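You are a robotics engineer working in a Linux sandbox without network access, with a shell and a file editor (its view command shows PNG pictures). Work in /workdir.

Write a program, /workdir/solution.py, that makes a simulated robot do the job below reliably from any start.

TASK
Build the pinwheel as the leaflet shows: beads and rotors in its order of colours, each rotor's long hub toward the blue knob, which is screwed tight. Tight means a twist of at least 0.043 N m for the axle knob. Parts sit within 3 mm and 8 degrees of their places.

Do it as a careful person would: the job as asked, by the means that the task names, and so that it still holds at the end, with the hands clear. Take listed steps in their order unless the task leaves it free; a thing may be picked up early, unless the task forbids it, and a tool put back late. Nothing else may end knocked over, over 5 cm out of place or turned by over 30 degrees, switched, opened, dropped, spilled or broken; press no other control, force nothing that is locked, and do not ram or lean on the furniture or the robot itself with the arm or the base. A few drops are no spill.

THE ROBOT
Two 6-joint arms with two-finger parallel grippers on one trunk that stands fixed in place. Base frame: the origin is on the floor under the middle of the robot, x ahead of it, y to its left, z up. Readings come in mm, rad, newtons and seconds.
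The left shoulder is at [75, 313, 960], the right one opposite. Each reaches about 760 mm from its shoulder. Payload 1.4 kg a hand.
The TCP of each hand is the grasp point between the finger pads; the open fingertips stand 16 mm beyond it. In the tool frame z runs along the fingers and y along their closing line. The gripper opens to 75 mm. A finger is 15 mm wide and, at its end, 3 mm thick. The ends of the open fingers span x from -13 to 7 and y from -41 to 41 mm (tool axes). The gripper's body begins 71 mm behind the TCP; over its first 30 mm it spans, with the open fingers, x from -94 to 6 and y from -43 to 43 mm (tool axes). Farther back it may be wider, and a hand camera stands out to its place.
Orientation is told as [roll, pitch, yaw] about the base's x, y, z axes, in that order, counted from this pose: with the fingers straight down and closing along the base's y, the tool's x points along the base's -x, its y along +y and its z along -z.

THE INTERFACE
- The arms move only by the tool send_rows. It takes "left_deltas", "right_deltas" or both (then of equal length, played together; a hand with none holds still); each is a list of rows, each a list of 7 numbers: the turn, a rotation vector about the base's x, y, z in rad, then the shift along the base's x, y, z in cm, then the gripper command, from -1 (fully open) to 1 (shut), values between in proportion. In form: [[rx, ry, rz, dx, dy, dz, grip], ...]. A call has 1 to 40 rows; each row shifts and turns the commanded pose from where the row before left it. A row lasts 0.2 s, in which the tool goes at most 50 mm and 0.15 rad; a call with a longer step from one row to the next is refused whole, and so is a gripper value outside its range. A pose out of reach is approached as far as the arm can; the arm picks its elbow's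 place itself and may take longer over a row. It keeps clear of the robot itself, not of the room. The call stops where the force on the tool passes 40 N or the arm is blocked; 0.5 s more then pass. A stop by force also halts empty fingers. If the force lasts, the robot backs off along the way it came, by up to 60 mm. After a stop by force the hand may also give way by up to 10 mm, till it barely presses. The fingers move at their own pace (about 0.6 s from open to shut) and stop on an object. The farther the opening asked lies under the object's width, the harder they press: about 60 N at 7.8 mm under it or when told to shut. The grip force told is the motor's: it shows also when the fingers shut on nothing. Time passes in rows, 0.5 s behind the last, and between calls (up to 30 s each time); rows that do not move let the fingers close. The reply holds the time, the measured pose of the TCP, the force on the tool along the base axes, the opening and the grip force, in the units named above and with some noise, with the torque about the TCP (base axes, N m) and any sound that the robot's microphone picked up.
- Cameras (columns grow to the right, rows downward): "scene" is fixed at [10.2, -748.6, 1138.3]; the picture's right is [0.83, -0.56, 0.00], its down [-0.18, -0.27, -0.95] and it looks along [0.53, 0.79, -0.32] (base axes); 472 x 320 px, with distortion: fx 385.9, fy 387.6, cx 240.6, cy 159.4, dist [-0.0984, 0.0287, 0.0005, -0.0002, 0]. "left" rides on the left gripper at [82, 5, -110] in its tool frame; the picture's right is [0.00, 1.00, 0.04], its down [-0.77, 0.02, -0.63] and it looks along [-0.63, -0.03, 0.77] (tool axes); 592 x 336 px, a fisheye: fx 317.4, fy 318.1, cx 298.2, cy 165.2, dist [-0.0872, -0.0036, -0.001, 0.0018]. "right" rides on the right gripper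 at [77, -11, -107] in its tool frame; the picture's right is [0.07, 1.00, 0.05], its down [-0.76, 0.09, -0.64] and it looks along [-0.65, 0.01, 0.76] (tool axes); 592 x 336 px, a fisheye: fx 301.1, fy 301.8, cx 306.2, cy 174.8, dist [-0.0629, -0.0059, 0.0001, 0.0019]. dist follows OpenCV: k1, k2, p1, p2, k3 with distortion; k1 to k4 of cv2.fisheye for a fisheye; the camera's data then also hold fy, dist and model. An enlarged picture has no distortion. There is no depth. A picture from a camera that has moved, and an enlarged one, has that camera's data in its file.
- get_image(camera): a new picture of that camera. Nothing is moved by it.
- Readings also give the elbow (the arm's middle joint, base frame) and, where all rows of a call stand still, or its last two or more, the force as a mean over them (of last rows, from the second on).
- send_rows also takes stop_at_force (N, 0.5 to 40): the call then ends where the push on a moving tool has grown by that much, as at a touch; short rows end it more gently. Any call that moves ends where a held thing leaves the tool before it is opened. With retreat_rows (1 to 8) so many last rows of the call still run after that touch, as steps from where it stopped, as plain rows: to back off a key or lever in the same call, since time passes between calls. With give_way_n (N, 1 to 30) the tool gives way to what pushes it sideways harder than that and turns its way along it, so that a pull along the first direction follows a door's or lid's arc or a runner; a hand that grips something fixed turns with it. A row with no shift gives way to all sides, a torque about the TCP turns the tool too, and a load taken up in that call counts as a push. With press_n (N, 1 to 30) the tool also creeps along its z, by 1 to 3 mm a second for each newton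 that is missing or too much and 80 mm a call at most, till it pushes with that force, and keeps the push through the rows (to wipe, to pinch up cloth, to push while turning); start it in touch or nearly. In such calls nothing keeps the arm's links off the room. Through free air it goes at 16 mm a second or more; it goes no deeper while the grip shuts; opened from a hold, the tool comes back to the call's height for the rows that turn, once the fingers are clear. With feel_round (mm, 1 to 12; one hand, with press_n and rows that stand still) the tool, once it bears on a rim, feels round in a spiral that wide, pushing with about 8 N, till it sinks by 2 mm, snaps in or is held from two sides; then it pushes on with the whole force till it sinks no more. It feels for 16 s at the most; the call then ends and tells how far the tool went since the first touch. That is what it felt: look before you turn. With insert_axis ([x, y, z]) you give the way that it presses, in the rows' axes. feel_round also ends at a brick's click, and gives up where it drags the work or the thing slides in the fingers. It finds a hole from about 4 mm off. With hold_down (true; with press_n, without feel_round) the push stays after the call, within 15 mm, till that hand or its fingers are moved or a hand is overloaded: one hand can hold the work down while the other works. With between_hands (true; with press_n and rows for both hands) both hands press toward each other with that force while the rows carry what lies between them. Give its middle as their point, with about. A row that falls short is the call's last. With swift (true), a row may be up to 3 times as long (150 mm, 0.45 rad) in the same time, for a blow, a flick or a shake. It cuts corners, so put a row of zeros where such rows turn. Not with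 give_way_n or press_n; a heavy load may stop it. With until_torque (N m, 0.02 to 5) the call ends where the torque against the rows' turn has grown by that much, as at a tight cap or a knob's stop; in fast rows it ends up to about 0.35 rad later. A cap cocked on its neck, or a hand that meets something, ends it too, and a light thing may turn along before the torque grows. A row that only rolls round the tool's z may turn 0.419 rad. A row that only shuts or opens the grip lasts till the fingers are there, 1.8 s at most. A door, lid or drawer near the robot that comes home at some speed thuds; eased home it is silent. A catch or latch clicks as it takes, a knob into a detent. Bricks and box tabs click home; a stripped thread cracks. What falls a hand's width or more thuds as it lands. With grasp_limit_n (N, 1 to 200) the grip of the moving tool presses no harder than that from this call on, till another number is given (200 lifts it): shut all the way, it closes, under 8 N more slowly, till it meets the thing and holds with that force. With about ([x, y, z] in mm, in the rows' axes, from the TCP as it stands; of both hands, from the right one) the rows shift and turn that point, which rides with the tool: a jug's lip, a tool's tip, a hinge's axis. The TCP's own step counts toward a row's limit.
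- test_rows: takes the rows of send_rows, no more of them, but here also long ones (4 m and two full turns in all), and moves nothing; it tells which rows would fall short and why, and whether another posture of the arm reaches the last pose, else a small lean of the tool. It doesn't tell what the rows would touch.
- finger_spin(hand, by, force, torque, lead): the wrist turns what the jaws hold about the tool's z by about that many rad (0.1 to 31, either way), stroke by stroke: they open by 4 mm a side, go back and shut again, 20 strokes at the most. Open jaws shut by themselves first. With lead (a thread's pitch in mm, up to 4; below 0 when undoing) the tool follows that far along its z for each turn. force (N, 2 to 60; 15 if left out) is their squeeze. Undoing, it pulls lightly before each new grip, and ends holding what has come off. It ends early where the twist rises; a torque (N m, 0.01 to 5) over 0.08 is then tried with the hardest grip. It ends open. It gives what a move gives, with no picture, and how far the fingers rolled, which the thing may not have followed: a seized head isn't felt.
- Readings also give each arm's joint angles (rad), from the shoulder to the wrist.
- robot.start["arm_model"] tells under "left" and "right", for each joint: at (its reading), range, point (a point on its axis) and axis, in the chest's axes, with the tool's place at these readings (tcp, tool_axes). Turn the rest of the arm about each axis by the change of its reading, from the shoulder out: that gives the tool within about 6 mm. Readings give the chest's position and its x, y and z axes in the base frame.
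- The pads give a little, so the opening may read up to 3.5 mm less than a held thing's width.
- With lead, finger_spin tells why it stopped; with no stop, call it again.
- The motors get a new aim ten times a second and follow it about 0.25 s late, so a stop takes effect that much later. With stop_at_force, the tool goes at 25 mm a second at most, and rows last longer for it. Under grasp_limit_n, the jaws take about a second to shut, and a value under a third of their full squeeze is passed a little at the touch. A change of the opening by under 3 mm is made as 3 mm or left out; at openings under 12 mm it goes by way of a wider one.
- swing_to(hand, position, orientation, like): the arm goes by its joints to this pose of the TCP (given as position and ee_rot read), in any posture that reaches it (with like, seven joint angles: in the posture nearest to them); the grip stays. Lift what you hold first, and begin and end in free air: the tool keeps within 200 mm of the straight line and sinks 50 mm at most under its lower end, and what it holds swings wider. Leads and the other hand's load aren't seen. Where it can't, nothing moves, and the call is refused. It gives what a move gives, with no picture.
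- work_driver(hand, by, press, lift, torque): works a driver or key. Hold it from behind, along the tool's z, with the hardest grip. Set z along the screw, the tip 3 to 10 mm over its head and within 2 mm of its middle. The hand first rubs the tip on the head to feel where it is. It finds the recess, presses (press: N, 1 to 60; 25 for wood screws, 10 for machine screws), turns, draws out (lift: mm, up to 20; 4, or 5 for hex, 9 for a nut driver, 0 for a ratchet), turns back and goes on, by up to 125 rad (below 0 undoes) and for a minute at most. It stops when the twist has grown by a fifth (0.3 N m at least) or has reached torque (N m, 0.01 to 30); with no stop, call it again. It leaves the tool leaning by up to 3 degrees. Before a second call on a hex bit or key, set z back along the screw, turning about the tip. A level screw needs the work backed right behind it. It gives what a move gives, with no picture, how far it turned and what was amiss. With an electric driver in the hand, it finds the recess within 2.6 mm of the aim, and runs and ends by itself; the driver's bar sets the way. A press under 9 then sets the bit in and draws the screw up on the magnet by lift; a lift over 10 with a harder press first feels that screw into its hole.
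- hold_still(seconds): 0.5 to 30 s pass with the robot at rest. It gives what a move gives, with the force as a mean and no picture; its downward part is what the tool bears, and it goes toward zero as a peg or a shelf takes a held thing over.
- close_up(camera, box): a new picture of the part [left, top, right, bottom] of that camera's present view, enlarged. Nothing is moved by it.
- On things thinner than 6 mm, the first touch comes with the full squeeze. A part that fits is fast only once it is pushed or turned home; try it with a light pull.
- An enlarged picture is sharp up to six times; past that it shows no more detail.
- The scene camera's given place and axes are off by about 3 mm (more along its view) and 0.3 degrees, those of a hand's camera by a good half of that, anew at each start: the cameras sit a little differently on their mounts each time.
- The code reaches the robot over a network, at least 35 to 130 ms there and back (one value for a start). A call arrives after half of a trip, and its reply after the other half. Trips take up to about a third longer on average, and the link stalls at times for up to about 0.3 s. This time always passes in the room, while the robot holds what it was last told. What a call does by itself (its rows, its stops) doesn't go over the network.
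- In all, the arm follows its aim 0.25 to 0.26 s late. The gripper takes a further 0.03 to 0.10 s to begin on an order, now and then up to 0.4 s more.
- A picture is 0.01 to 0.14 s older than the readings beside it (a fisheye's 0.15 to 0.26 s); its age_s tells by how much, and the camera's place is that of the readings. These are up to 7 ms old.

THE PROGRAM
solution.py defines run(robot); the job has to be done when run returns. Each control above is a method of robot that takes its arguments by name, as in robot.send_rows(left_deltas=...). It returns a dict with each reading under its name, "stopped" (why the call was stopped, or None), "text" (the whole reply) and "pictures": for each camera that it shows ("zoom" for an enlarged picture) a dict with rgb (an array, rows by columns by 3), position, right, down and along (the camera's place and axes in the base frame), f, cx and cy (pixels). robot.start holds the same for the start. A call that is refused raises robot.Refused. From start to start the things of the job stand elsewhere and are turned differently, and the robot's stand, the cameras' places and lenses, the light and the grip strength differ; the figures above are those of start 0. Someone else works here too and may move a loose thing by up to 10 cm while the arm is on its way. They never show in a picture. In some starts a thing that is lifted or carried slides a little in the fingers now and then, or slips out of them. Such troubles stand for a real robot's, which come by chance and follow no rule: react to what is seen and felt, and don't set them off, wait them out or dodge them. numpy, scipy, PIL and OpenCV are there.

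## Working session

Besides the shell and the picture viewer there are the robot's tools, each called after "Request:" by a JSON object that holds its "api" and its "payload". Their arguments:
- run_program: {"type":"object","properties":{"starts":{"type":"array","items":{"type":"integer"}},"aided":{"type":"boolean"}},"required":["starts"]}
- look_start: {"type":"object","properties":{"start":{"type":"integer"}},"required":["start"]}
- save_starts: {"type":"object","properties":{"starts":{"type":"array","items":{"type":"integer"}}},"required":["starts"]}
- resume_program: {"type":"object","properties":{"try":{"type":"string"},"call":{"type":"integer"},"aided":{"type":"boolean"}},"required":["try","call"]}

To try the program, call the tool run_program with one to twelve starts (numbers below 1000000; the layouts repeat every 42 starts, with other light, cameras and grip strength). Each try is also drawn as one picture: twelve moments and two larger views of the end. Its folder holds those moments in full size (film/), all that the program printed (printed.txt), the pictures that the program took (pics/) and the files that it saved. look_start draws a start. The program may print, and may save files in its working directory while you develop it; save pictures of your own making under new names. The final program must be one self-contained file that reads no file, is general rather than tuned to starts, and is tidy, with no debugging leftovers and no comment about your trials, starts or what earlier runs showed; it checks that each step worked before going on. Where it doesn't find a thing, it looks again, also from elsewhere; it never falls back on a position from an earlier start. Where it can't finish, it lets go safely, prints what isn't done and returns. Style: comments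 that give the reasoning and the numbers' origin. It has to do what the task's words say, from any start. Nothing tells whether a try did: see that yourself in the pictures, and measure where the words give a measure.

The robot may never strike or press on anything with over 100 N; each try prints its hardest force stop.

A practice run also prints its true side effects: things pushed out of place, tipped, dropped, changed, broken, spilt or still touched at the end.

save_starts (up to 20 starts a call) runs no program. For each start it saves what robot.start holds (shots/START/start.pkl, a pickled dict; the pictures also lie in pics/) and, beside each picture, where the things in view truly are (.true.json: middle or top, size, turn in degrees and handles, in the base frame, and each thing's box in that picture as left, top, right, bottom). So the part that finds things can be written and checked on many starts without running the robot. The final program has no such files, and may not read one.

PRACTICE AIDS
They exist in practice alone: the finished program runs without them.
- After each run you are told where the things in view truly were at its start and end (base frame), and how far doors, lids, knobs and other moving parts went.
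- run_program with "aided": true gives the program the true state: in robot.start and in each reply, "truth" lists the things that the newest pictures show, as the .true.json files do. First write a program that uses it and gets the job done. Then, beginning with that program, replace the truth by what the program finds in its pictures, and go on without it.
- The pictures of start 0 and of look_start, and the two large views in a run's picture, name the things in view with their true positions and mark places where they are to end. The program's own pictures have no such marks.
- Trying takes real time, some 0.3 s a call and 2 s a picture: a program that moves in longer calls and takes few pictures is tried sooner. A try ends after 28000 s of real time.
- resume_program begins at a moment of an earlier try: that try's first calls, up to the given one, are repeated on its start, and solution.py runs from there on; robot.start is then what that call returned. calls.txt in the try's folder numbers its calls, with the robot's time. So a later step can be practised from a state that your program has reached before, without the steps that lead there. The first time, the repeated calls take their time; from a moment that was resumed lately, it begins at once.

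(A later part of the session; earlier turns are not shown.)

```bash
cd /workdir && cat src/h_handle.py src/j_survey.py src/k_build.py
```

```text
# ---------------------------------------------------------------- picking and putting

HOVER = 45      # height from which a thing is looked at last and taken; over all that lies round it
MARGIN = 5.5    # between each open finger and the thing
DETOUR = 2.5    # as much strain as it is worth to put a thing down and take it anew


def strain(room, arm, thing, grips, places):
    """For each grip and each column of places, how hard it is for the arm to hold the thing at all
    of that column: near the end of a joint's range, stretched out or close to something.
    Infinite where it can't."""
    shut, opened = (room.gauge(arm, [thing], thing.width + 2 * margin) for margin in (0, MARGIN))
    q = arm.joints(places[:, None] @ grips[:, None])
    leeway = arm.leeway(q).min(0)
    cost = np.where(leeway > 0.03, 0.02 / leeway ** 2 + 3 * np.clip(1.1 - q[..., 2].min(0), 0, 1), np.inf)
    for at in q:
        fine = np.isfinite(cost)
        if fine.any():
            gap = opened(at[fine])
            # The balls stand up to 4 mm proud of the real hand, and places are known to 2 mm. So a
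            # slight overlap is a last resort, as long as the fingers don't close into it.
            bearable = (gap > -6) & (shut(at[fine]) > np.minimum(gap, 0) - 1)
            cost[fine] += np.where(bearable, 4 / np.maximum(gap, 1) + 3 * np.maximum(1 - gap, 0), np.inf)
    return cost


def along(poses, way, distances):
    """A row of the poses for each distance."""
    return poses[None].shifted(np.reshape(distances, (-1, 1, 1)) * way)


class Choice:
    """Per arm and grip, the easiest column of the places: its strain and its first pose."""

    def __init__(self, room, thing, places):
        self.grips, dislike = thing.grips()
        cost = np.array([strain(room, arm, thing, self.grips, places) for arm in room.arms])
        self.cost, self.poses = cost.min(2) + dislike / 2, places[0, cost.argmin(2)]

    @classmethod
    def lying(cls, room, thing, pose, drawback=0.0):
        choice = cls(room, thing, along(thing.alike(pose), Z, [0, HOVER]))
        choice.cost += drawback
        return choice

    def to(self, other):
        return (self.cost + other.cost).min()


def free_spots(room, thing):
    """Poses all over the table in which the thing could lie, each the roomiest for 60 mm round,
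    and what speaks against each."""
    n = 6000
    places = np.c_[RANDOM.uniform(215, 560, n), RANDOM.uniform(-450, 450, n), np.zeros(n)]
    places[:, 2] = room.floor(places)
    poses = Pose(rot(Z, RANDOM.uniform(-np.pi, np.pi, n)), places) @ thing.resting()
    # The table's edge isn't known, but there is table between the trays and for 160 mm round the foot.
    sure = np.vstack([room.built[0].pose(ring(160, 0))] + [tray.points() for tray in room.all(Tray)])
    table = Solids([hull(np.vstack([sure - 500 * Z, sure + 500 * Z]))])
    poses = poses[table.distance(poses(thing.pose.inv()(thing.focus()))).max(1) < -10]
    others = Solids([s for t in room.things if t is not thing for s in t.solids()])
    points = outline_points(thing, poses)
    points[..., 2] = room.table + 8     # a level at which rims and rests are met
    gap, spots = others.distance(points).min(1), []
    while gap.max() > 6:
        i = gap.argmax()
        spots.append((poses[i], max(25 - gap[i], 0) / 10))
        gap[norm(poses.p - poses.p[i]) < 60] = 0
    return spots


def look_at(room, arm, thing, wider=1):
    """Corrects the thing's pose by a close-up from where the camera is, if that shows it."""
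    views = [room.picture(arm, thing.focus(), [thing], 18 * wider)]
    fit = thing.fit(views, np.multiply(thing.lying_spread, [wider, wider, 1, 1, 1, wider]))
    if thing.is_seen(fit, views):
        thing.pose = fit.pose
        return True
    return False


def seize(room, arm, thing, grip, way):
    """Closes the fingers on the thing, coming from that way."""
    tool = thing.pose @ grip
    if norm(arm.pose.p - tool.p - way) > 15:
        room.go(arm, arm.joints(tool.shifted(way)))
    arm.grip(thing.width + 2 * MARGIN)
    arm.slide(tool.shifted(25 * unit(way)))
    arm.settle(tool.shifted(25 * unit(way)), 16 * Z, 1.5)
    stopped = arm.slide(tool, 0.2, False)
    for _ in range(2):
        if not stopped and norm(arm.pose(16 * Z) - tool(16 * Z)) > 1.2:
            stopped = arm.nudge(16 * Z, tool(16 * Z), free=False)
    arm.grip(0, grasp_limit_n=thing.squeeze)
    if not -4.5 < arm.width - thing.width < 1.5:    # the pads give by up to 3.5 mm
        arm.grip(max(arm.width, thing.width) + 2 * MARGIN)
        arm.slide(tool.shifted(way), free=False)
        raise Lost(f"the fingers missed the {thing}")
    arm.held, arm.grasp = thing, arm.pose.inv() @ thing.pose
    arm.grasp = arm.grasp.shifted(-Y * (arm.grasp @ grip).p[1])     # the jaws have centred it


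def pick(room, thing, here, there):
    """Takes the thing in the way that suits both choices best. Gives the arm, and the pose there."""
    best = np.unravel_index((here.cost + there.cost).argmin(), here.cost.shape)
    arm, grip, thing.pose = room.arms[best[0]], here.grips[best[1]], here.poses[best]
    room.make_way(arm)
    arm.opening = 60
    hover = (thing.pose @ grip).shifted(HOVER * Z)
    hidden = Solids(room.solids([thing])).hide((hover @ arm.mount).p, thing.focus()).mean() > 0.3
    size = norm(np.ptp(thing.focus(), axis=0))  # from the hover, the camera takes in about 165 mm
    for from_above, wider in (hidden or size > 165, 1), (True, 2.5):
        if not (from_above and room.look_from(arm, thing.focus(), Z, 0.25, 150 + size / 2, [thing])):
            room.go(arm, arm.joints(hover))
        if look_at(room, arm, thing, wider):
            break
    else:
        raise Lost(f"the {thing} isn't where it was")
    # The pads are wide enough to take a thing a little off their middle, which helps next to a rim.
    grips = along(grip, np.cross(grip.y, thing.pose.R[2]), [0, -2.5, 2.5])[:, 0]
    gaps = room.gauge(arm, [thing], thing.width + 2 * MARGIN)(arm.joints(thing.pose @ grips))
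    grip = grips[np.minimum(gaps, 6).argmax()]
    seize(room, arm, thing, grip, HOVER * Z)
    arm.slide((thing.pose @ grip).shifted(HOVER * Z), free=False)
    return arm, there.poses[best]


def let_go(arm, thing, way):
    arm.held = None
    arm.grip(thing.width + 2 * MARGIN)
    arm.slide(arm.pose.shifted(way), 0.4, False)


def put(room, arm, pose):
    thing, tool = arm.held, pose @ arm.grasp.inv()
    room.go(arm, arm.joints(tool.shifted(HOVER * Z)))
    arm.slide(tool, 0.2, False)
    let_go(arm, thing, HOVER * Z)
    thing.pose = pose


def fetch(room, thing, there):
    """Gives the arm that holds the thing in a grip with which it can take it there. Where no grip
    suits both ends well, the thing is first moved to a spot from which one does."""
    here = Choice.lying(room, thing, thing.pose)
    if here.to(there) > here.cost.min() + there.cost.min() + DETOUR:
        spots = [Choice.lying(room, thing, *spot) for spot in free_spots(room, thing)]
        spot = min(spots, key=lambda s: here.to(s) + s.to(there), default=here)
        if spot.to(there) + here.to(spot) - here.cost.min() < here.to(there) - 0.5:
            put(room, *pick(room, thing, here, spot))
            here = spot
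    if not np.isfinite(here.to(there)):
        raise NoWay(f"no grip suits the {thing}")
    return pick(room, thing, here, there)[0]


# ---------------------------------------------------------------- finding things

def overview(room, arm, low, high):
    """Pictures that between them show that part of the table, from near and from above where the arm can."""
    points = RANDOM.uniform([*low, room.table + 10], [*high, room.table + 10], (250, 3))
    q = RANDOM.uniform([-1.3, -0.4, 0.9, 0.7, -0.6, -1.9], [1.3, 1.0, 2.0, 1.45, 0.6, 1.9], (2500, 6))
    q = q[np.abs((arm.tool(q) @ arm.mount).p[:, 2] - room.table - 340) < 70]
    q = q[room.gauge(arm)(q) > 35]
    camera = arm.tool(q) @ arm.mount
    seen = camera.inv()(points)
    shown = arm.sees(seen, 20) & (unit(seen)[..., 2] > 0.65)
    # A spot is shown the better the more pixels it gets; 1 is straight down from 400 mm.
    quality = shown * np.minimum(400 ** 2 * (camera.p[:, 2:] - room.table) / norm(seen) ** 3, 1)
    need, stops, views = np.ones(len(points)), [], []
    while len(stops) < 7 and (need ** 2).mean() > 0.015:
        best = (quality @ need ** 2).argmax()
        need *= 1 - 0.75 * quality[best]
        stops.append(q[best])
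        quality[best] = 0
    while stops:
        if room.go_to_first(arm, [stops.pop(int(norm(stops - arm.q).argmin()))]) is not None:
            views.append(room.picture(arm, without=room.things))
    return views


def side_of(room, arm):
    """Two corners of the arm's side of the table, from the foot to the end of its reach."""
    x, y, _ = room.all(Foot)[0].pose.p
    out = y + arm.outward * 620
    return np.array([(170, min(y, out)), (x + 310, max(y, out))])


def try_places(room, thing, flat, count):
    """The free places at which the map shows the thing best; it is given the size seen there."""
    found = []
    for span in thing.spans:
        thing.span = span
        found += [(score, span, pose) for score, pose in flat.matches(thing.marks(), thing.turns, room.table + thing.raised)]
    others = Solids([s for t in room.things if t is not thing and not isinstance(t, Tray) for s in t.solids()])
    found = [f for f in sorted(found, key=lambda f: -f[0]) if f[0] > 0.3 and others.distance(f[2].p + [4 * Z, 10 * Z]).min() > 0
             and (thing.raised or room.floor(f[2].p) == room.table)]
    for _, thing.span, pose in found[:count]:
        yield Pose(pose.R, [*pose.p[:2], room.floor(pose.p) if thing.raised else room.table])


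def find_large(room, thing, flat):
    """For things that the overview shows well enough."""
    for thing.pose in try_places(room, thing, flat, 4):
        fit = thing.fit(flat.views[-7:], thing.lying_spread, 1.0)
        if fit.share > 0.6:
            thing.pose, thing.span = fit.pose, thing.span and thing.span * (1 + fit.x[6])
            return True
    return False


def fit_lying(thing, place, views):
    """The best fit among the ways that it may lie in at this place, and the place that this implies."""
    fits = []
    for lie in thing.lies():
        thing.pose = place @ lie
        fits.append((thing.fit(views, np.multiply(thing.lying_spread, 2), 0.7), lie))
    fit, lie = max(fits, key=lambda pair: pair[0].score)
    found = fit.pose @ lie.inv()
    return fit, Pose(rot(Z, heading(found.x)), [*found.p[:2], place.p[2]])


def find_part(room, arm, thing, flat):
    """A place counts if the part's outline fits close-ups from two sides."""
    for place in try_places(room, thing, flat, 4):
        thing.pose = place @ thing.lies()[0]
        views, back, focus = [], heading(arm.stand.p - place.p), thing.focus()
        for side in (-1, 1):
            if not room.look_from(arm, focus, direction(back + side, 62 * DEG), 0.25, 190, room.all(Tray) + [thing]):
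                break
            views.append(room.picture(arm, focus, [thing], 25))
            fit, place = fit_lying(thing, place, views)
            if not thing.is_seen(fit, views):
                break
        else:
            thing.pose, thing.spans = fit.pose, [thing.span]
            return True
    return False


def survey(room):
    """Each arm looks over its own side, first for what belongs there, and then for whatever is
    still missing. Large things come first, since bits of them may look like the small ones."""
    colours = "green", "white", "orange"
    left = [Leaflet(Pose()), StickTray(Pose()), Stick(Pose()), *(Bead(Pose(), c) for c in colours), Block(Pose()),
            Spacer(Pose()), Spacer(Pose())]
    right = [left[0], Tray(Pose()), *(Rotor(Pose(), c) for c in colours), Knob(Pose())]
    views = []
    for arm, wanted in zip(room.arms * 3, [left, right] + [left + right[2:], right + left[2:]] * 2):
        wanted = [thing for thing in wanted if thing not in room.things]
        if not wanted:
            continue
        room.make_way(arm)
        low, high = side_of(room, arm)
        fine = Map(overview(room, arm, low, high), low, high, 2)
        views += fine.views
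        coarse = Map(views, low - (0, 250), high + (0, 250), 4)
        for thing in wanted:
            if find_part(room, arm, thing, fine) if thing.raised else find_large(room, thing, coarse):
                room.things.append(thing)
            if room.all(Leaflet):
                room.unknown = [room.layer(35)]
    missing = [str(thing) for thing in left + right[1:] if thing not in room.things]
    if missing:
        raise Trouble("not found: " + ", ".join(missing))


def find_again(room, thing):
    """Looks round the place where it was, and then over the whole table."""
    near = min(room.arms, key=lambda arm: norm(arm.stand.p - thing.pose.p))
    was, middle, unknown = thing.pose, thing.points().mean(0)[:2], room.unknown
    room.unknown = unknown + thing.solids()     # it may still be there after all
    for arm, bounds in [(near, (middle - 190, middle + 190))] + [(arm, side_of(room, arm)) for arm in (near, room.other(near))]:
        room.make_way(arm)
        if find_part(room, arm, thing, Map(overview(room, arm, *bounds), *bounds, 2)):
            room.unknown = unknown
            return
    thing.pose = was
    raise Trouble(f"the {thing} is nowhere to be seen")


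def read_leaflet(room):
    """The colours of the beads from the bottom up, and of the rotors from the block outward."""
    leaflet = room.all(Leaflet)[0]
    spots = leaflet.on_sheet(Leaflet.beads + Leaflet.rotors, leaflet.pose)
    for arm in room.arms * 2:
        room.make_way(arm)
        if not room.look_from(arm, spots, (leaflet.pose @ leaflet.sheet).z, 0.25, 350, [leaflet], 30):
            continue
        pose = leaflet.fit([room.picture(arm, without=[leaflet])], leaflet.lying_spread).pose
        view, orders = room.picture(arm, spots, margin=25), []
        for places, radius in ((Leaflet.beads, 2.5), (Leaflet.rotors, 4)):
            patches = [leaflet.on_sheet(place + ring(radius, 0)[:, :2], pose) for place in places]
            # Of the three colours, green is the least red and orange the most, by over 0.25 each.
            red = colour_axes(view.sample(view.project(patches)))[..., 1].mean(1)
            if np.diff(np.sort(red)).min() > 0.12:
                orders.append([("green", "white", "orange")[rank] for rank in red.argsort().argsort()])
        if len(orders) == 2:
            return orders
    raise Trouble("the leaflet can't be read")


# ---------------------------------------------------------------- the job

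# How deep each part goes, at scale 1, as measured on the built pinwheel.
STICK_DEPTH, BLOCK_DEPTH, KNOB_DEPTH = 23.7, 17.5, 9.4
DROOP = 2.8 * DEG   # of the laden axle, from the play of stick and block


def places_on(host, thing, spins, depth):
    """The poses that the hand must be able to give a part: before the mouth, and well on."""
    mouth, shares = host.mouth(), np.linspace(0, 1, 4)
    places = along(mouth @ spins, mouth.z, [25, *-shares * min(depth, 80 if mouth.z[2] > 0.9 else 45)])
    return places @ Pose(rot(Z, -np.r_[0, np.linspace(*thing.stroke, 4)][:, None]))


def choice_at(room, host, thing, spins, depth):
    """An arm suits the worse the fewer places the other one has to watch from."""
    there = Choice(room, thing, places_on(host, thing, spins, depth))
    for cost, arm in zip(there.cost, room.arms):
        cost += 150 / (1 + len(sightlines(room, room.other(arm), host.mouth(), thing.sights, [thing, host])[0]))
    return there


def axle_spin(room, block, stick):
    """The block fits the square stick in four ways. This is the one that suits the arms best."""
    lying, costs = block.pose, []
    for k in range(4):
        trips = [(Choice.lying(room, block, lying), choice_at(room, stick, block, stick.spins()[[k]], BLOCK_DEPTH))]
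        block.pose = stick.mouth().shifted(-BLOCK_DEPTH * Z) @ stick.spins()[k] @ Pose(rot(Y, DROOP))
        for part in room.all((Spacer, Rotor, Knob)):
            depth = KNOB_DEPTH if isinstance(part, Knob) else Block.shaft
            trips.append((Choice.lying(room, part, part.pose), choice_at(room, block, part, part.spins(), depth)))
        block.pose = lying
        costs.append(sum(min(a.to(b), a.cost.min() + b.cost.min() + DETOUR, 100) for a, b in trips))
    return stick.spins()[[np.argmin(costs)]]


def set_down(room, arm):
    """Puts what the arm holds on a free spot, as it lies there by itself."""
    thing, other, best = arm.held, room.other(arm), (np.inf, None)
    room.go_to_first(other, [other.rest])
    for spot, drawback in free_spots(room, thing):
        poses = thing.alike(spot)
        cost = drawback + strain(room, arm, thing, arm.grasp.inv()[None], along(poses, Z, [0, HOVER]))[0]
        best = min(best, (cost.min(), poses[cost.argmin()]), key=lambda pair: pair[0])
    if not np.isfinite(best[0]):
        raise NoWay(f"no place to put the {thing} down")
    put(room, arm, best[1])


def join(room, thing, host, depth):
    spins = axle_spin(room, thing, host) if isinstance(thing, Block) else thing.spins()
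    arm = fetch(room, thing, choice_at(room, host, thing, spins, depth))
    cost = strain(room, arm, thing, arm.grasp.inv()[None], places_on(host, thing, spins, depth))
    if not np.isfinite(cost.min()):
        raise NoWay(f"the {thing} can't be fitted in the grip that it is in")
    kind = Screwing if isinstance(thing, Knob) else Threading if isinstance(thing, Turned) else Seating
    if not kind(room, arm, host, spins[cost.argmin()]).complete(depth):
        raise Trouble(f"the {thing} isn't home")


def mount(room, thing, host, depth):
    """Fetches a part and joins it to its host, starting afresh when something goes amiss."""
    for _ in range(8):
        try:
            join(room, thing, host, depth * Thing.scale)
            room.built.append(thing)
            return
        except Trouble as trouble:
            holder = room.holder()
            if not holder and not isinstance(trouble, (Lost, NoWay)):
                raise
            print(f"{trouble}; starting that step afresh")
            if isinstance(trouble, NoWay):
                thing.stroke = np.multiply(thing.stroke, 0.85)  # shorter strokes need less room
            if holder:
                set_down(room, holder)
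                follow_foot(room)
            else:
                find_again(room, thing)
            if isinstance(trouble, Fallen):
                find_again(room, room.built.pop())
                return
    raise Trouble(f"the {thing} couldn't be fitted")


def steps(room):
    """Each part in the leaflet's order, with its host and its depth."""
    bead_colours, rotor_colours = read_leaflet(room)
    foot, stick, block, knob = (room.all(kind)[0] for kind in (Foot, Stick, Block, Knob))
    beads = sorted(room.all(Bead), key=lambda bead: bead_colours.index(bead.colour))
    rotors = sorted(room.all(Rotor), key=lambda rotor: rotor_colours.index(rotor.colour))
    first, last = room.all(Spacer)
    yield stick, foot, STICK_DEPTH
    for i, bead in enumerate(beads):
        yield bead, stick, Stick.height - STICK_DEPTH - i * Bead.height
    yield block, stick, BLOCK_DEPTH
    depth = Block.shaft
    for thing in first, *rotors, last:
        yield thing, block, depth
        depth -= thing.height
    yield knob, block, KNOB_DEPTH


def build(room):
    try:
        calibrate(room)
    except Trouble as trouble:  # someone may have moved the foot meanwhile
        print(f"{trouble}; calibrating afresh")
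        calibrate(room)
    survey(room)
    plan = list(steps(room))
    for _ in range(2 * len(plan)):  # a part that falls off is due once more
        mount(room, *next(step for step in plan if step[0] not in room.built))
        if len(room.built) > len(plan):
            return
    raise Trouble("parts keep falling off")


def run(robot):
    room = Room(robot)
    try:
        build(room)
        print("The pinwheel is built and its knob is tight.")
    except Exception as trouble:    # whatever it is, the hands still have to come clear
        fitted = ", ".join(str(thing) for thing in room.built[1:]) or "nothing"
        print(f"The pinwheel isn't finished: {trouble}. Fitted so far: {fitted}; all other parts are still to be fitted.")
    try:
        if room.holder():
            set_down(room, room.holder())
        room.rest()
    except (Trouble, robot.Refused) as trouble:
        print(f"The hands couldn't be taken clear: {trouble}.")
```

```bash
cd /workdir && cat src/b_view.py src/c_fit.py src/g_calibrate.py
```

```text
# ---------------------------------------------------------------- pictures

class View:
    """A picture with its lens and the place that we believe it was taken from."""

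    def __init__(self, picture):
        self.rgb = picture["rgb"]
        self.image = self.rgb.astype(np.float32)
        self.size = np.array(self.rgb.shape[1::-1])
        self.f = np.array([picture["f"], picture.get("fy", picture["f"])])
        self.centre = np.array([picture["cx"], picture["cy"]])
        self.lens, self.dist = picture.get("model"), picture.get("dist")
        axes = np.array([picture["right"], picture["down"], picture["along"]]).T
        self.told = Pose(Rotation.from_matrix(axes).as_matrix(), picture["position"])
        self.pose = self.told
        self.screens = []   # solids that are known to stand in the way

    def bend(self, c):
        """Points in the camera's axes to distorted, normalised picture coordinates."""
        k = self.dist
        if self.lens == "fisheye":
            r = np.hypot(c[..., 0], c[..., 1]) + 1e-9
            t = np.arctan2(r, c[..., 2])
            s = np.minimum(t, 1.4) ** 2     # the polynomial means nothing beyond the lens's rim
            return c[..., :2] * (t * (1 + s * (k[0] + s * (k[1] + s * (k[2] + s * k[3])))) / r)[..., None]
        u = c[..., :2] / np.maximum(c[..., 2:], 1e-3)
        if self.lens == "radial":           # the tangential terms stay under 0.3 px
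            s = np.minimum((u ** 2).sum(-1, keepdims=True), 1.0)
            u = u * (1 + s * (k[0] + s * (k[1] + s * k[4])))
        return u

    def project(self, points, pose=None):
        return self.bend((pose or self.pose).inv()(points)) * self.f + self.centre

    def rays(self, pixels):
        want = (np.asarray(pixels, float) - self.centre) / self.f
        r = np.linalg.norm(want, axis=-1, keepdims=True) + 1e-9
        t = np.linspace(0, 1.4, 400)
        t = np.interp(r, self.bend(np.c_[np.sin(t), 0 * t, np.cos(t)])[:, 0], t)
        return np.concatenate([want / r * np.sin(t), np.cos(t)], -1) @ self.pose.R.T

    def on_plane(self, pixels, point, normal=Z):
        d = self.rays(pixels)
        return self.pose.p + d * ((point - self.pose.p) @ normal / (d @ normal))[..., None]

    def amended(self, screen, shift=0.0):
        """A copy with one more thing in the way, and its place corrected."""
        view = copy.copy(self)
        view.pose, view.screens = self.pose.shifted(shift), self.screens + (screen.solids() if screen else [])
        return view

    def hidden(self, points):
        return Solids(self.screens).hide(self.pose.p, points) if self.screens else np.zeros(points.shape[:-1], bool)

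    def inside(self, pixels, margin=0):
        return ((pixels >= margin) & (pixels <= self.size - 1 - margin)).all(-1)

    def sample(self, pixels, image=None):
        image = self.image if image is None else image
        flat = pixels.reshape(-1, pixels.shape[-2], 2).astype(np.float32)
        out = cv2.remap(image, flat, None, cv2.INTER_LINEAR, borderMode=cv2.BORDER_REPLICATE)
        return out.reshape(pixels.shape[:-1] + image.shape[2:])


def colour_axes(rgb):
    """Brightness, red over green and green over blue, as logarithms: shade and colour cast
    then only add a constant, and drop out of differences."""
    c = np.log(rgb + 12.0)
    return np.stack([c.mean(-1), c[..., 0] - c[..., 1], c[..., 1] - c[..., 2]], -1)


class Map:
    """A part of the table, as some views show it."""

    def __init__(self, views, low, high, step):
        x, y = np.meshgrid(np.arange(low[0], high[0], step), np.arange(low[1], high[1], step), indexing="ij")
        self.views, self.grid, self.step, self.levels = views, np.stack([x, y, 0 * x], -1), step, {}

    def level(self, height):
        """The views laid flat onto that level and blended, the steepest counting most; NaN where none shows it."""
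        if height not in self.levels:
            points = self.grid + height * Z
            colour, total = np.zeros(points.shape), np.zeros(points.shape[:2])
            for view in self.views:
                pixels, sight = view.project(points), unit(points - view.pose.p)
                known = view.inside(pixels, 2) & (sight @ view.pose.z > 0.55) & (sight[..., 2] < -0.4)
                known[known] = ~view.hidden(points[known])
                change = colour_axes(view.sample(pixels)) - colour
                if (known & (total > 0)).any():     # each picture has its own exposure and colour cast
                    change -= np.median(change[known & (total > 0)], 0)
                weight = np.minimum(ndimage.distance_transform_edt(known) * self.step / 30, 1) ** 2 * sight[..., 2] ** 10
                total += weight
                colour += change * (weight / (total + 1e-12))[..., None]
            self.levels[height] = np.where(total[..., None] > 0, colour, np.nan)
        return self.levels[height]

    def matches(self, marks, turns, floor):
        """Scores (1 at most) and poses on the floor at which the marks are seen, best first. A mark
        is (inner, outer, cue): pairs of points on one level whose colours differ as the cue says."""
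        scores = np.zeros((len(turns), *self.grid.shape[:2]), np.float32)
        for inner, outer, cue in marks:
            pad = int(norm(np.vstack([inner, outer])).max() / self.step) + 1
            value = np.float32(self.level(3 * round((floor + inner[0, 2]) / 3)) @ unit(np.array(cue, float)))
            shifted = np.lib.stride_tricks.sliding_window_view(np.pad(value, pad, constant_values=np.nan), value.shape)
            for score, turn in zip(scores, turns):
                i, o = (np.rint(turned(rot(Z, turn), p) / self.step).astype(int).T + pad for p in (inner, outer))
                change = np.nan_to_num(shifted[i[0], i[1]] - shifted[o[0], o[1]])
                score += (change / (np.abs(change) + 0.12)).sum(0) / sum(len(mark[0]) for mark in marks)
        best = scores.max(0)
        top = best == ndimage.maximum_filter(best, int(22 / self.step) | 1)
        found = zip(best[top], np.asarray(turns)[scores.argmax(0)[top]], self.grid[top] + floor * Z)
        return [(score, Pose(rot(Z, turn), place)) for score, turn, place in sorted(found, key=lambda f: -f[0])[:8]]


# ---------------------------------------------------------------- fitting outlines to pictures
#
# An outline is a list of edges. An edge is (pieces, seen, cue): pieces are short runs of five
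# points each, seen tells how many of each piece's two faces look at the camera (2: a crease,
# which may be too faint to find), and cue is the way that the colour is expected to change from
# the outside to the inside (ANY: any way). Edges run anticlockwise round their inside.

ALONG = np.linspace(0.1, 0.9, 5)
ANY, DARKER = np.zeros(3), np.array([-1.0, 0, 0])


def line(a, b, n, seen=True, cue=ANY):
    t = ((np.arange(n)[:, None] + ALONG) / n)[..., None]
    return np.asarray(a) * (1 - t) + np.asarray(b) * t, np.broadcast_to(seen, n), cue


class Probe:
    """What one view shows across each piece of an outline, and how the pieces move in it
    when the parameters change (in units of their spread)."""

    def __init__(self, view, outline, x, spread, most):
        def pixels(at):
            edges = outline(at, view)
            return view.project(np.concatenate([e[0] for e in edges])), edges

        u, edges = pixels(x)
        cue = np.concatenate([np.broadcast_to(e[2], (len(e[0]), 3)) for e in edges])
        run = u[:, -1] - u[:, 0]
        seen = np.concatenate([e[1] for e in edges])
        keep = (seen > 0) & view.inside(u, 3).all(1) & (np.hypot(*run.T) > 0.5)
        keep &= ~view.hidden(np.concatenate([e[0][:, 2] for e in edges]))
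        u, cue, self.plain = u[keep], cue[keep], seen[keep] == 1
        self.u, self.normal = u, unit(run[keep]) @ np.array([[0.0, -1.0], [1.0, 0.0]])
        self.slope = np.zeros((len(u), len(x)))
        for i in np.flatnonzero(spread):
            moved = pixels(x + 0.01 * spread * np.eye(len(x))[i])[0][keep]
            self.slope[:, i] = ((moved - u)[:, 2] * self.normal).sum(1) / 0.01
        self.reach = most
        self.strength = np.zeros((len(u), 2 * most + 1))
        self.sharp = self.strength
        if not len(u):
            return
        across = np.arange(-most, most + 1)[:, None]
        rgb = view.sample(u[:, :, None] + across * self.normal[:, None, None]).mean(1)
        change = ndimage.gaussian_filter1d(colour_axes(rgb), 1.0, axis=1, order=1) * [1, 1.5, 1.5]
        size = np.linalg.norm(change, axis=2)
        agree = np.einsum("nwc,nc->nw", change, cue) / (size * np.linalg.norm(cue, axis=1)[:, None] + 1e-9)
        size = size * np.where(cue.any(1)[:, None], np.clip(4 * agree, 0, 1), 1)
        # Saturating, so that one glaring edge of something else can't outvote many faint true ones.
        self.strength = size / (size + 0.04)
        self.sharp = np.linalg.norm(ndimage.gaussian_filter1d(rgb, 1.0, axis=1, order=1), axis=2)

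    def nearest(self, width):
        """For each piece: how far off the best edge near it is (pixels), and its strength."""
        s, n = self.sharp, np.arange(len(self.u))
        offset = np.arange(1 - self.reach, self.reach)
        peak = (s[:, 1:-1] >= s[:, :-2]) & (s[:, 1:-1] > s[:, 2:])
        merit = peak * self.strength[:, 1:-1] * np.exp(-0.5 * (offset / width) ** 2)
        k = merit.argmax(1)
        a, b, c = s[n, k], s[n, k + 1], s[n, k + 2]
        fine = np.clip(0.5 * (c - a) / np.maximum(2 * b - a - c, 1e-6), -0.5, 0.5)
        return offset[k] + fine, (peak * self.strength[:, 1:-1])[n, k]


def search(probes, offset):
    """The change of parameters that lays most pieces on edges: random trials, narrowed round
    the best ones while the edges' blur is taken back."""
    strength = np.concatenate([p.strength for p in probes])
    slope = np.concatenate([p.slope for p in probes])
    reach, rows = probes[0].reach, np.arange(len(slope))
    random = np.random.default_rng(0)
    # Directions of the parameters, ranked by how many pixels they move the outline.
    _, gain, ways = np.linalg.svd(np.vstack([slope / np.sqrt(len(slope)), 1e-6 * np.eye(slope.shape[1])]),
                                  full_matrices=False)
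    best = np.zeros((1, slope.shape[1]))
    blur = max(gain[0] / 4, 1.0)
    step = np.ones(len(gain))
    for blur in np.r_[np.geomspace(blur, 1.0, 6), 1.0]:
        shape = -np.abs(np.arange(-int(2 * blur), int(2 * blur) + 1)) / (4 * blur)
        soft = ndimage.grey_dilation(strength, structure=shape[None], mode="constant")
        trials = best[random.integers(len(best), size=2500)] + (random.normal(size=(2500, len(gain))) * step) @ ways
        trials = np.vstack([best, trials])
        at = np.clip(np.rint(trials @ slope.T).astype(int) + reach, 0, 2 * reach)
        score = soft[rows, at].sum(1) / max(len(rows), 1) - 0.004 * ((trials + offset) ** 2).sum(1)
        best = trials[np.argsort(-score)[:40]]
        step = np.minimum(0.5, 0.6 * blur / gain)
    return best[0]


class Fit:
    """Fits outline(x, view) to the views, from x = 0 with the given spread per parameter.
    Gives x, and the share of the plain pieces that lie within so many pixels of an edge."""

    def __init__(self, outline, spread, views, within):
        spread, d = np.asarray(spread, float), np.zeros(len(spread))

        def probe(most):
            return [Probe(v, outline, d * spread, spread, most) for v in views]

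        self.x, self.share, self.shares, self.score = d, 0.0, [0.0] * len(views), 0.0
        self.probes = probe(2)
        slope = np.concatenate([p.slope for p in self.probes])
        self.count = len(slope)
        if self.count < 6:
            return
        most = int(np.clip(3 * norm(slope).max(), 8, 200))
        for _ in range(2):
            d = d + search(probe(most), d)
        for width in (2.5, 1.5, 1.2):
            self.probes = probe(8)
            slope = np.concatenate([p.slope for p in self.probes])
            off, strength = (np.concatenate(a) for a in zip(*[p.nearest(width) for p in self.probes]))
            step = np.zeros(len(d))
            for scale in (2 * width, width, 0.6 * width, 0.5 * width):
                weight = 8 * strength / (1 + ((off - slope @ step) / scale) ** 2) ** 2
                normal = slope.T @ (slope * weight[:, None]) + np.eye(len(d))
                step = np.linalg.solve(normal, slope.T @ (weight * off) - d)
            d = d + step
        on_edge = (np.abs(off - slope @ step) < within) & (strength > 0.2)
        self.x = d * spread
        self.on_edge = np.split(on_edge, np.cumsum([len(p.u) for p in self.probes])[:-1])
        self.shares = [hit[p.plain].sum() / max(p.plain.sum(), 6) for hit, p in zip(self.on_edge, self.probes)]
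        plain = np.concatenate([p.plain for p in self.probes])
        self.share, self.score = on_edge[plain].sum() / max(plain.sum(), 6), (on_edge * strength).sum() / max(len(on_edge), 1)


# ---------------------------------------------------------------- calibration
# The hands are read some degrees and up to 30 mm off, and the fits leave half a millimetre.
# So both cameras first look at the foot from many postures. That gives each arm's errors, the
# foot's place and the kit's scale, all in one frame in which the table is level.

class Calibration:
    # What is expected beforehand. Per arm: shift and turn of its base, the same of its camera's
    # mount, zero errors of five joints. Then the foot's place, its turn and the kit's scale.
    ARM = [10, 8, 3, 0.015, 0.015, 0.02, 1.5, 1.5, 2, 0.004, 0.004, 0.004, 0.03, 0.03, 0.05, 0.05, 0.05]
    PRIOR = np.array(ARM + ARM + [50, 50, 30, 0.2, 0.03])

    def __init__(self, room, foot):
        self.room, self.foot, self.first = room, foot, foot.pose
        self.x, self.doubt = np.zeros(len(self.PRIOR)), np.eye(len(self.PRIOR))
        self.sights = []    # each a view and the foot's pose in its camera's frame, at scale 1

    def adopt(self, x):
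        x = x * self.PRIOR
        self.room.left.set_errors(x[:17])
        self.room.right.set_errors(x[17:34])
        self.foot.pose = self.first.stepped(np.r_[x[34:37], 0, 0, x[37]])
        Thing.scale = 1 + x[38]
        self.room.table = self.foot.pose.p[2] - Foot.height * Thing.scale

    def sights_by(self, arm):
        return [sight for sight in self.sights if sight[0].arm is arm]

    def expected(self, views):
        arm = views[0].arm
        camera = arm.tool(arm.true(np.array([v.read for v in views]), np.array([v.slack for v in views]))) @ arm.mount
        seen = camera.inv() @ self.foot.pose
        return Pose(seen.R, seen.p / Thing.scale)

    def misfit(self, x):
        self.adopt(x)
        misses = []
        for arm in self.room.arms:
            mine = self.sights_by(arm)
            if mine:
                seen = Pose([s[1].R for s in mine], [s[1].p for s in mine])
                misses.append(self.expected([s[0] for s in mine]).step_to(seen) / [0.5, 0.5, 0.6, 0.003, 0.003, 0.002])
        return np.vstack(misses)

    def add(self, view, pose):
        seen = view.pose.inv() @ squared_with(pose, self.foot.pose)
        self.sights.append((view, Pose(seen.R, seen.p / Thing.scale)))
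        result = least_squares(lambda x: np.r_[self.misfit(x).ravel(), x], self.x, loss="soft_l1", f_scale=2, max_nfev=12)
        self.x, self.doubt = result.x, np.linalg.inv(result.jac.T @ result.jac)
        self.adopt(self.x)

    def sight(self, arm):
        """Looks for the foot as widely as the doubt that is left calls for."""
        guesses = []
        for x in [*RANDOM.multivariate_normal(self.x, self.doubt, 20), self.x]:
            self.adopt(x)
            guesses.append((arm.pose @ arm.mount).inv() @ self.foot.pose)
        spread = np.std([Pose().step_to(guesses[-1].inv() @ g) for g in guesses], 0) + [1, 1, 1, 0.005, 0.005, 0.005]
        view = self.room.picture(arm, self.foot.points(), [self.foot], 8 + 2.5 * spread[:3].max())
        guess = self.foot.pose
        if spread[:3].max() > 6:
            guess = Pose(guess.R, [*foot_places(view, self.room.table), guess.p][0])
        fit = fit_foot(view, [guess], np.minimum(spread, [6, 6, 12, 0.06, 0.06, 0.06]))
        if fit:
            self.add(view, fit.pose)

    def tour(self, arm, count, stride, margin):
        """Sights from postures as unlike those so far as the room allows."""
        n = 5000
        ways = direction(RANDOM.uniform(-np.pi, np.pi, n), np.arcsin(RANDOM.uniform(0.45, 1, n)))
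        q, _ = self.room.viewpoints(arm, self.foot.points(), ways, RANDOM.uniform(200, 400, n), [self.foot])
        q = q[norm(q - arm.q) < max(stride, np.percentile(norm(q - arm.q), 3))]
        q = q[self.room.gauge(arm)(q) > margin]
        visited = [arm.true(view.read, view.slack) for view, _ in self.sights_by(arm)]
        stops = []
        for _ in range(min(count, len(q))):
            stops.append(q[norm(q[:, None] - np.array(visited + stops)).min(1).argmax()])
        while stops:
            if self.room.go_to_first(arm, [stops.pop(int(norm(stops - arm.q).argmin()))], margin) is not None:
                self.sight(arm)


def squared_with(pose, other):
    """The pose of a square thing, turned by whole quarters to agree best with the other."""
    return max((pose @ Pose(rot(Z, k * np.pi / 2)) for k in range(4)), key=lambda p: p.x @ other.x)


def foot_places(view, table):
    """Where the foot may be, on that part of the table where both arms can work."""
    foot = Foot(Pose())
    found = Map([view], (200, -400), (800, 400), 4).matches(foot.marks(), foot.turns, table)
    return [(pose @ foot.resting()).p for score, pose in found if score > 0.3]


def fit_foot(view, guesses, spread):
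    fit = max((Foot(guess).fit([view], spread) for guess in guesses), key=lambda f: f.score)
    fit = Foot(fit.pose).fit([view], [2, 2, 4, 0.02, 0.02, 0.02])
    # A true fit lays over 80 % of the outline on edges, a false one under 60 %.
    return fit if fit.share > 0.72 and fit.count > 40 else None


def feet_in_sight(room, arm, table):
    """Close-ups from where the camera is, each with what may be the foot's pose."""
    for place in foot_places(room.picture(arm, without=room.things), table)[:3]:
        view = room.picture(arm, place + drum(95, -30, 0), room.things)
        fit = fit_foot(view, [Pose(rot(Z, turn * DEG), place) for turn in range(0, 90, 15)], [8, 8, 20, 0.07, 0.07, 0.1])
        if fit and angle_between(fit.pose.z, Z) < 10 * DEG:
            yield view, fit.pose


def foot_sights(room, arm):
    """Nothing is known of the table yet, so the arm stays high."""
    for yaw, pitch in ((35, 1.5), (25, 1.3), (50, 1.5), (10, 1.5), (45, 1.2), (65, 1.3), (-10, 1.3)):
        room.make_way(arm)
        room.go(arm, np.array([-arm.outward * yaw * DEG, 0.1, 1.4, pitch, 0, 0]))
        # Any likely height will do to lay out the picture; the fit finds the distance from the size.
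        yield from feet_in_sight(room, arm, arm.stand.p[2] - 180)


def find_foot(room):
    """A sight by each camera. Uncalibrated, they agree within 45 mm if both are of the foot."""
    for left in foot_sights(room, room.left):
        for right in foot_sights(room, room.right):
            if norm(left[1].p - right[1].p) < 80:
                return left, right
    raise Trouble("the foot wasn't found")


def calibrate(room):
    room.rest()
    first = find_foot(room)
    seen = first[0][1]
    foot = Foot(Pose(rot(Z, heading(seen.x)), seen.p))
    room.things, room.built = [foot], [foot]
    calibration = Calibration(room, foot)
    for view, pose in first:
        calibration.add(view, pose)
    # Until they are surveyed: low things anywhere on the table, and the leaflet behind the foot.
    behind = [(x, y, z) for y in (-600, 600) for x, z in ((10, 0), (120, 250), (900, 0), (900, 250))]
    room.unknown = [room.layer(50), hull(foot.pose.p + behind)]
    for arm in room.arms:   # a resting arm is less in the other's way when it is turned outward
        arm.rest[0] = arm.outward * np.clip((room.elbow_room(arm) - 420) / 330, 0, 0.3)
    room.rest()
    for arm in room.arms:
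        calibration.tour(arm, 3, 1.3, 45)
        for wanted in 13, 11, 10:   # glare spoils some of the sights
            calibration.tour(arm, wanted - len(calibration.sights_by(arm)), 9.0, 30)
        room.go(arm, arm.rest)
        if len(calibration.sights_by(arm)) < 8:
            raise Trouble(f"the {arm.side} camera doesn't see the foot well enough to calibrate its arm")


def follow_foot(room):
    """If the foot has been moved, all that is built has gone with it."""
    foot = room.built[0]
    for arm in room.arms:
        room.make_way(arm)
        if room.look_from(arm, foot.points(), direction(heading(arm.stand.p - foot.pose.p), 55 * DEG), 0.3, 330, room.built, 40):
            for _, pose in feet_in_sight(room, arm, room.table):
                step = foot.pose.step_to(squared_with(pose, foot.pose)) * [1, 1, 0, 0, 0, 1]
                if norm(step * [1, 1, 1, 100, 100, 100]) > 4:   # less than that is the error of one look
                    room.move_built(foot, foot.pose.stepped(step))
                return
```

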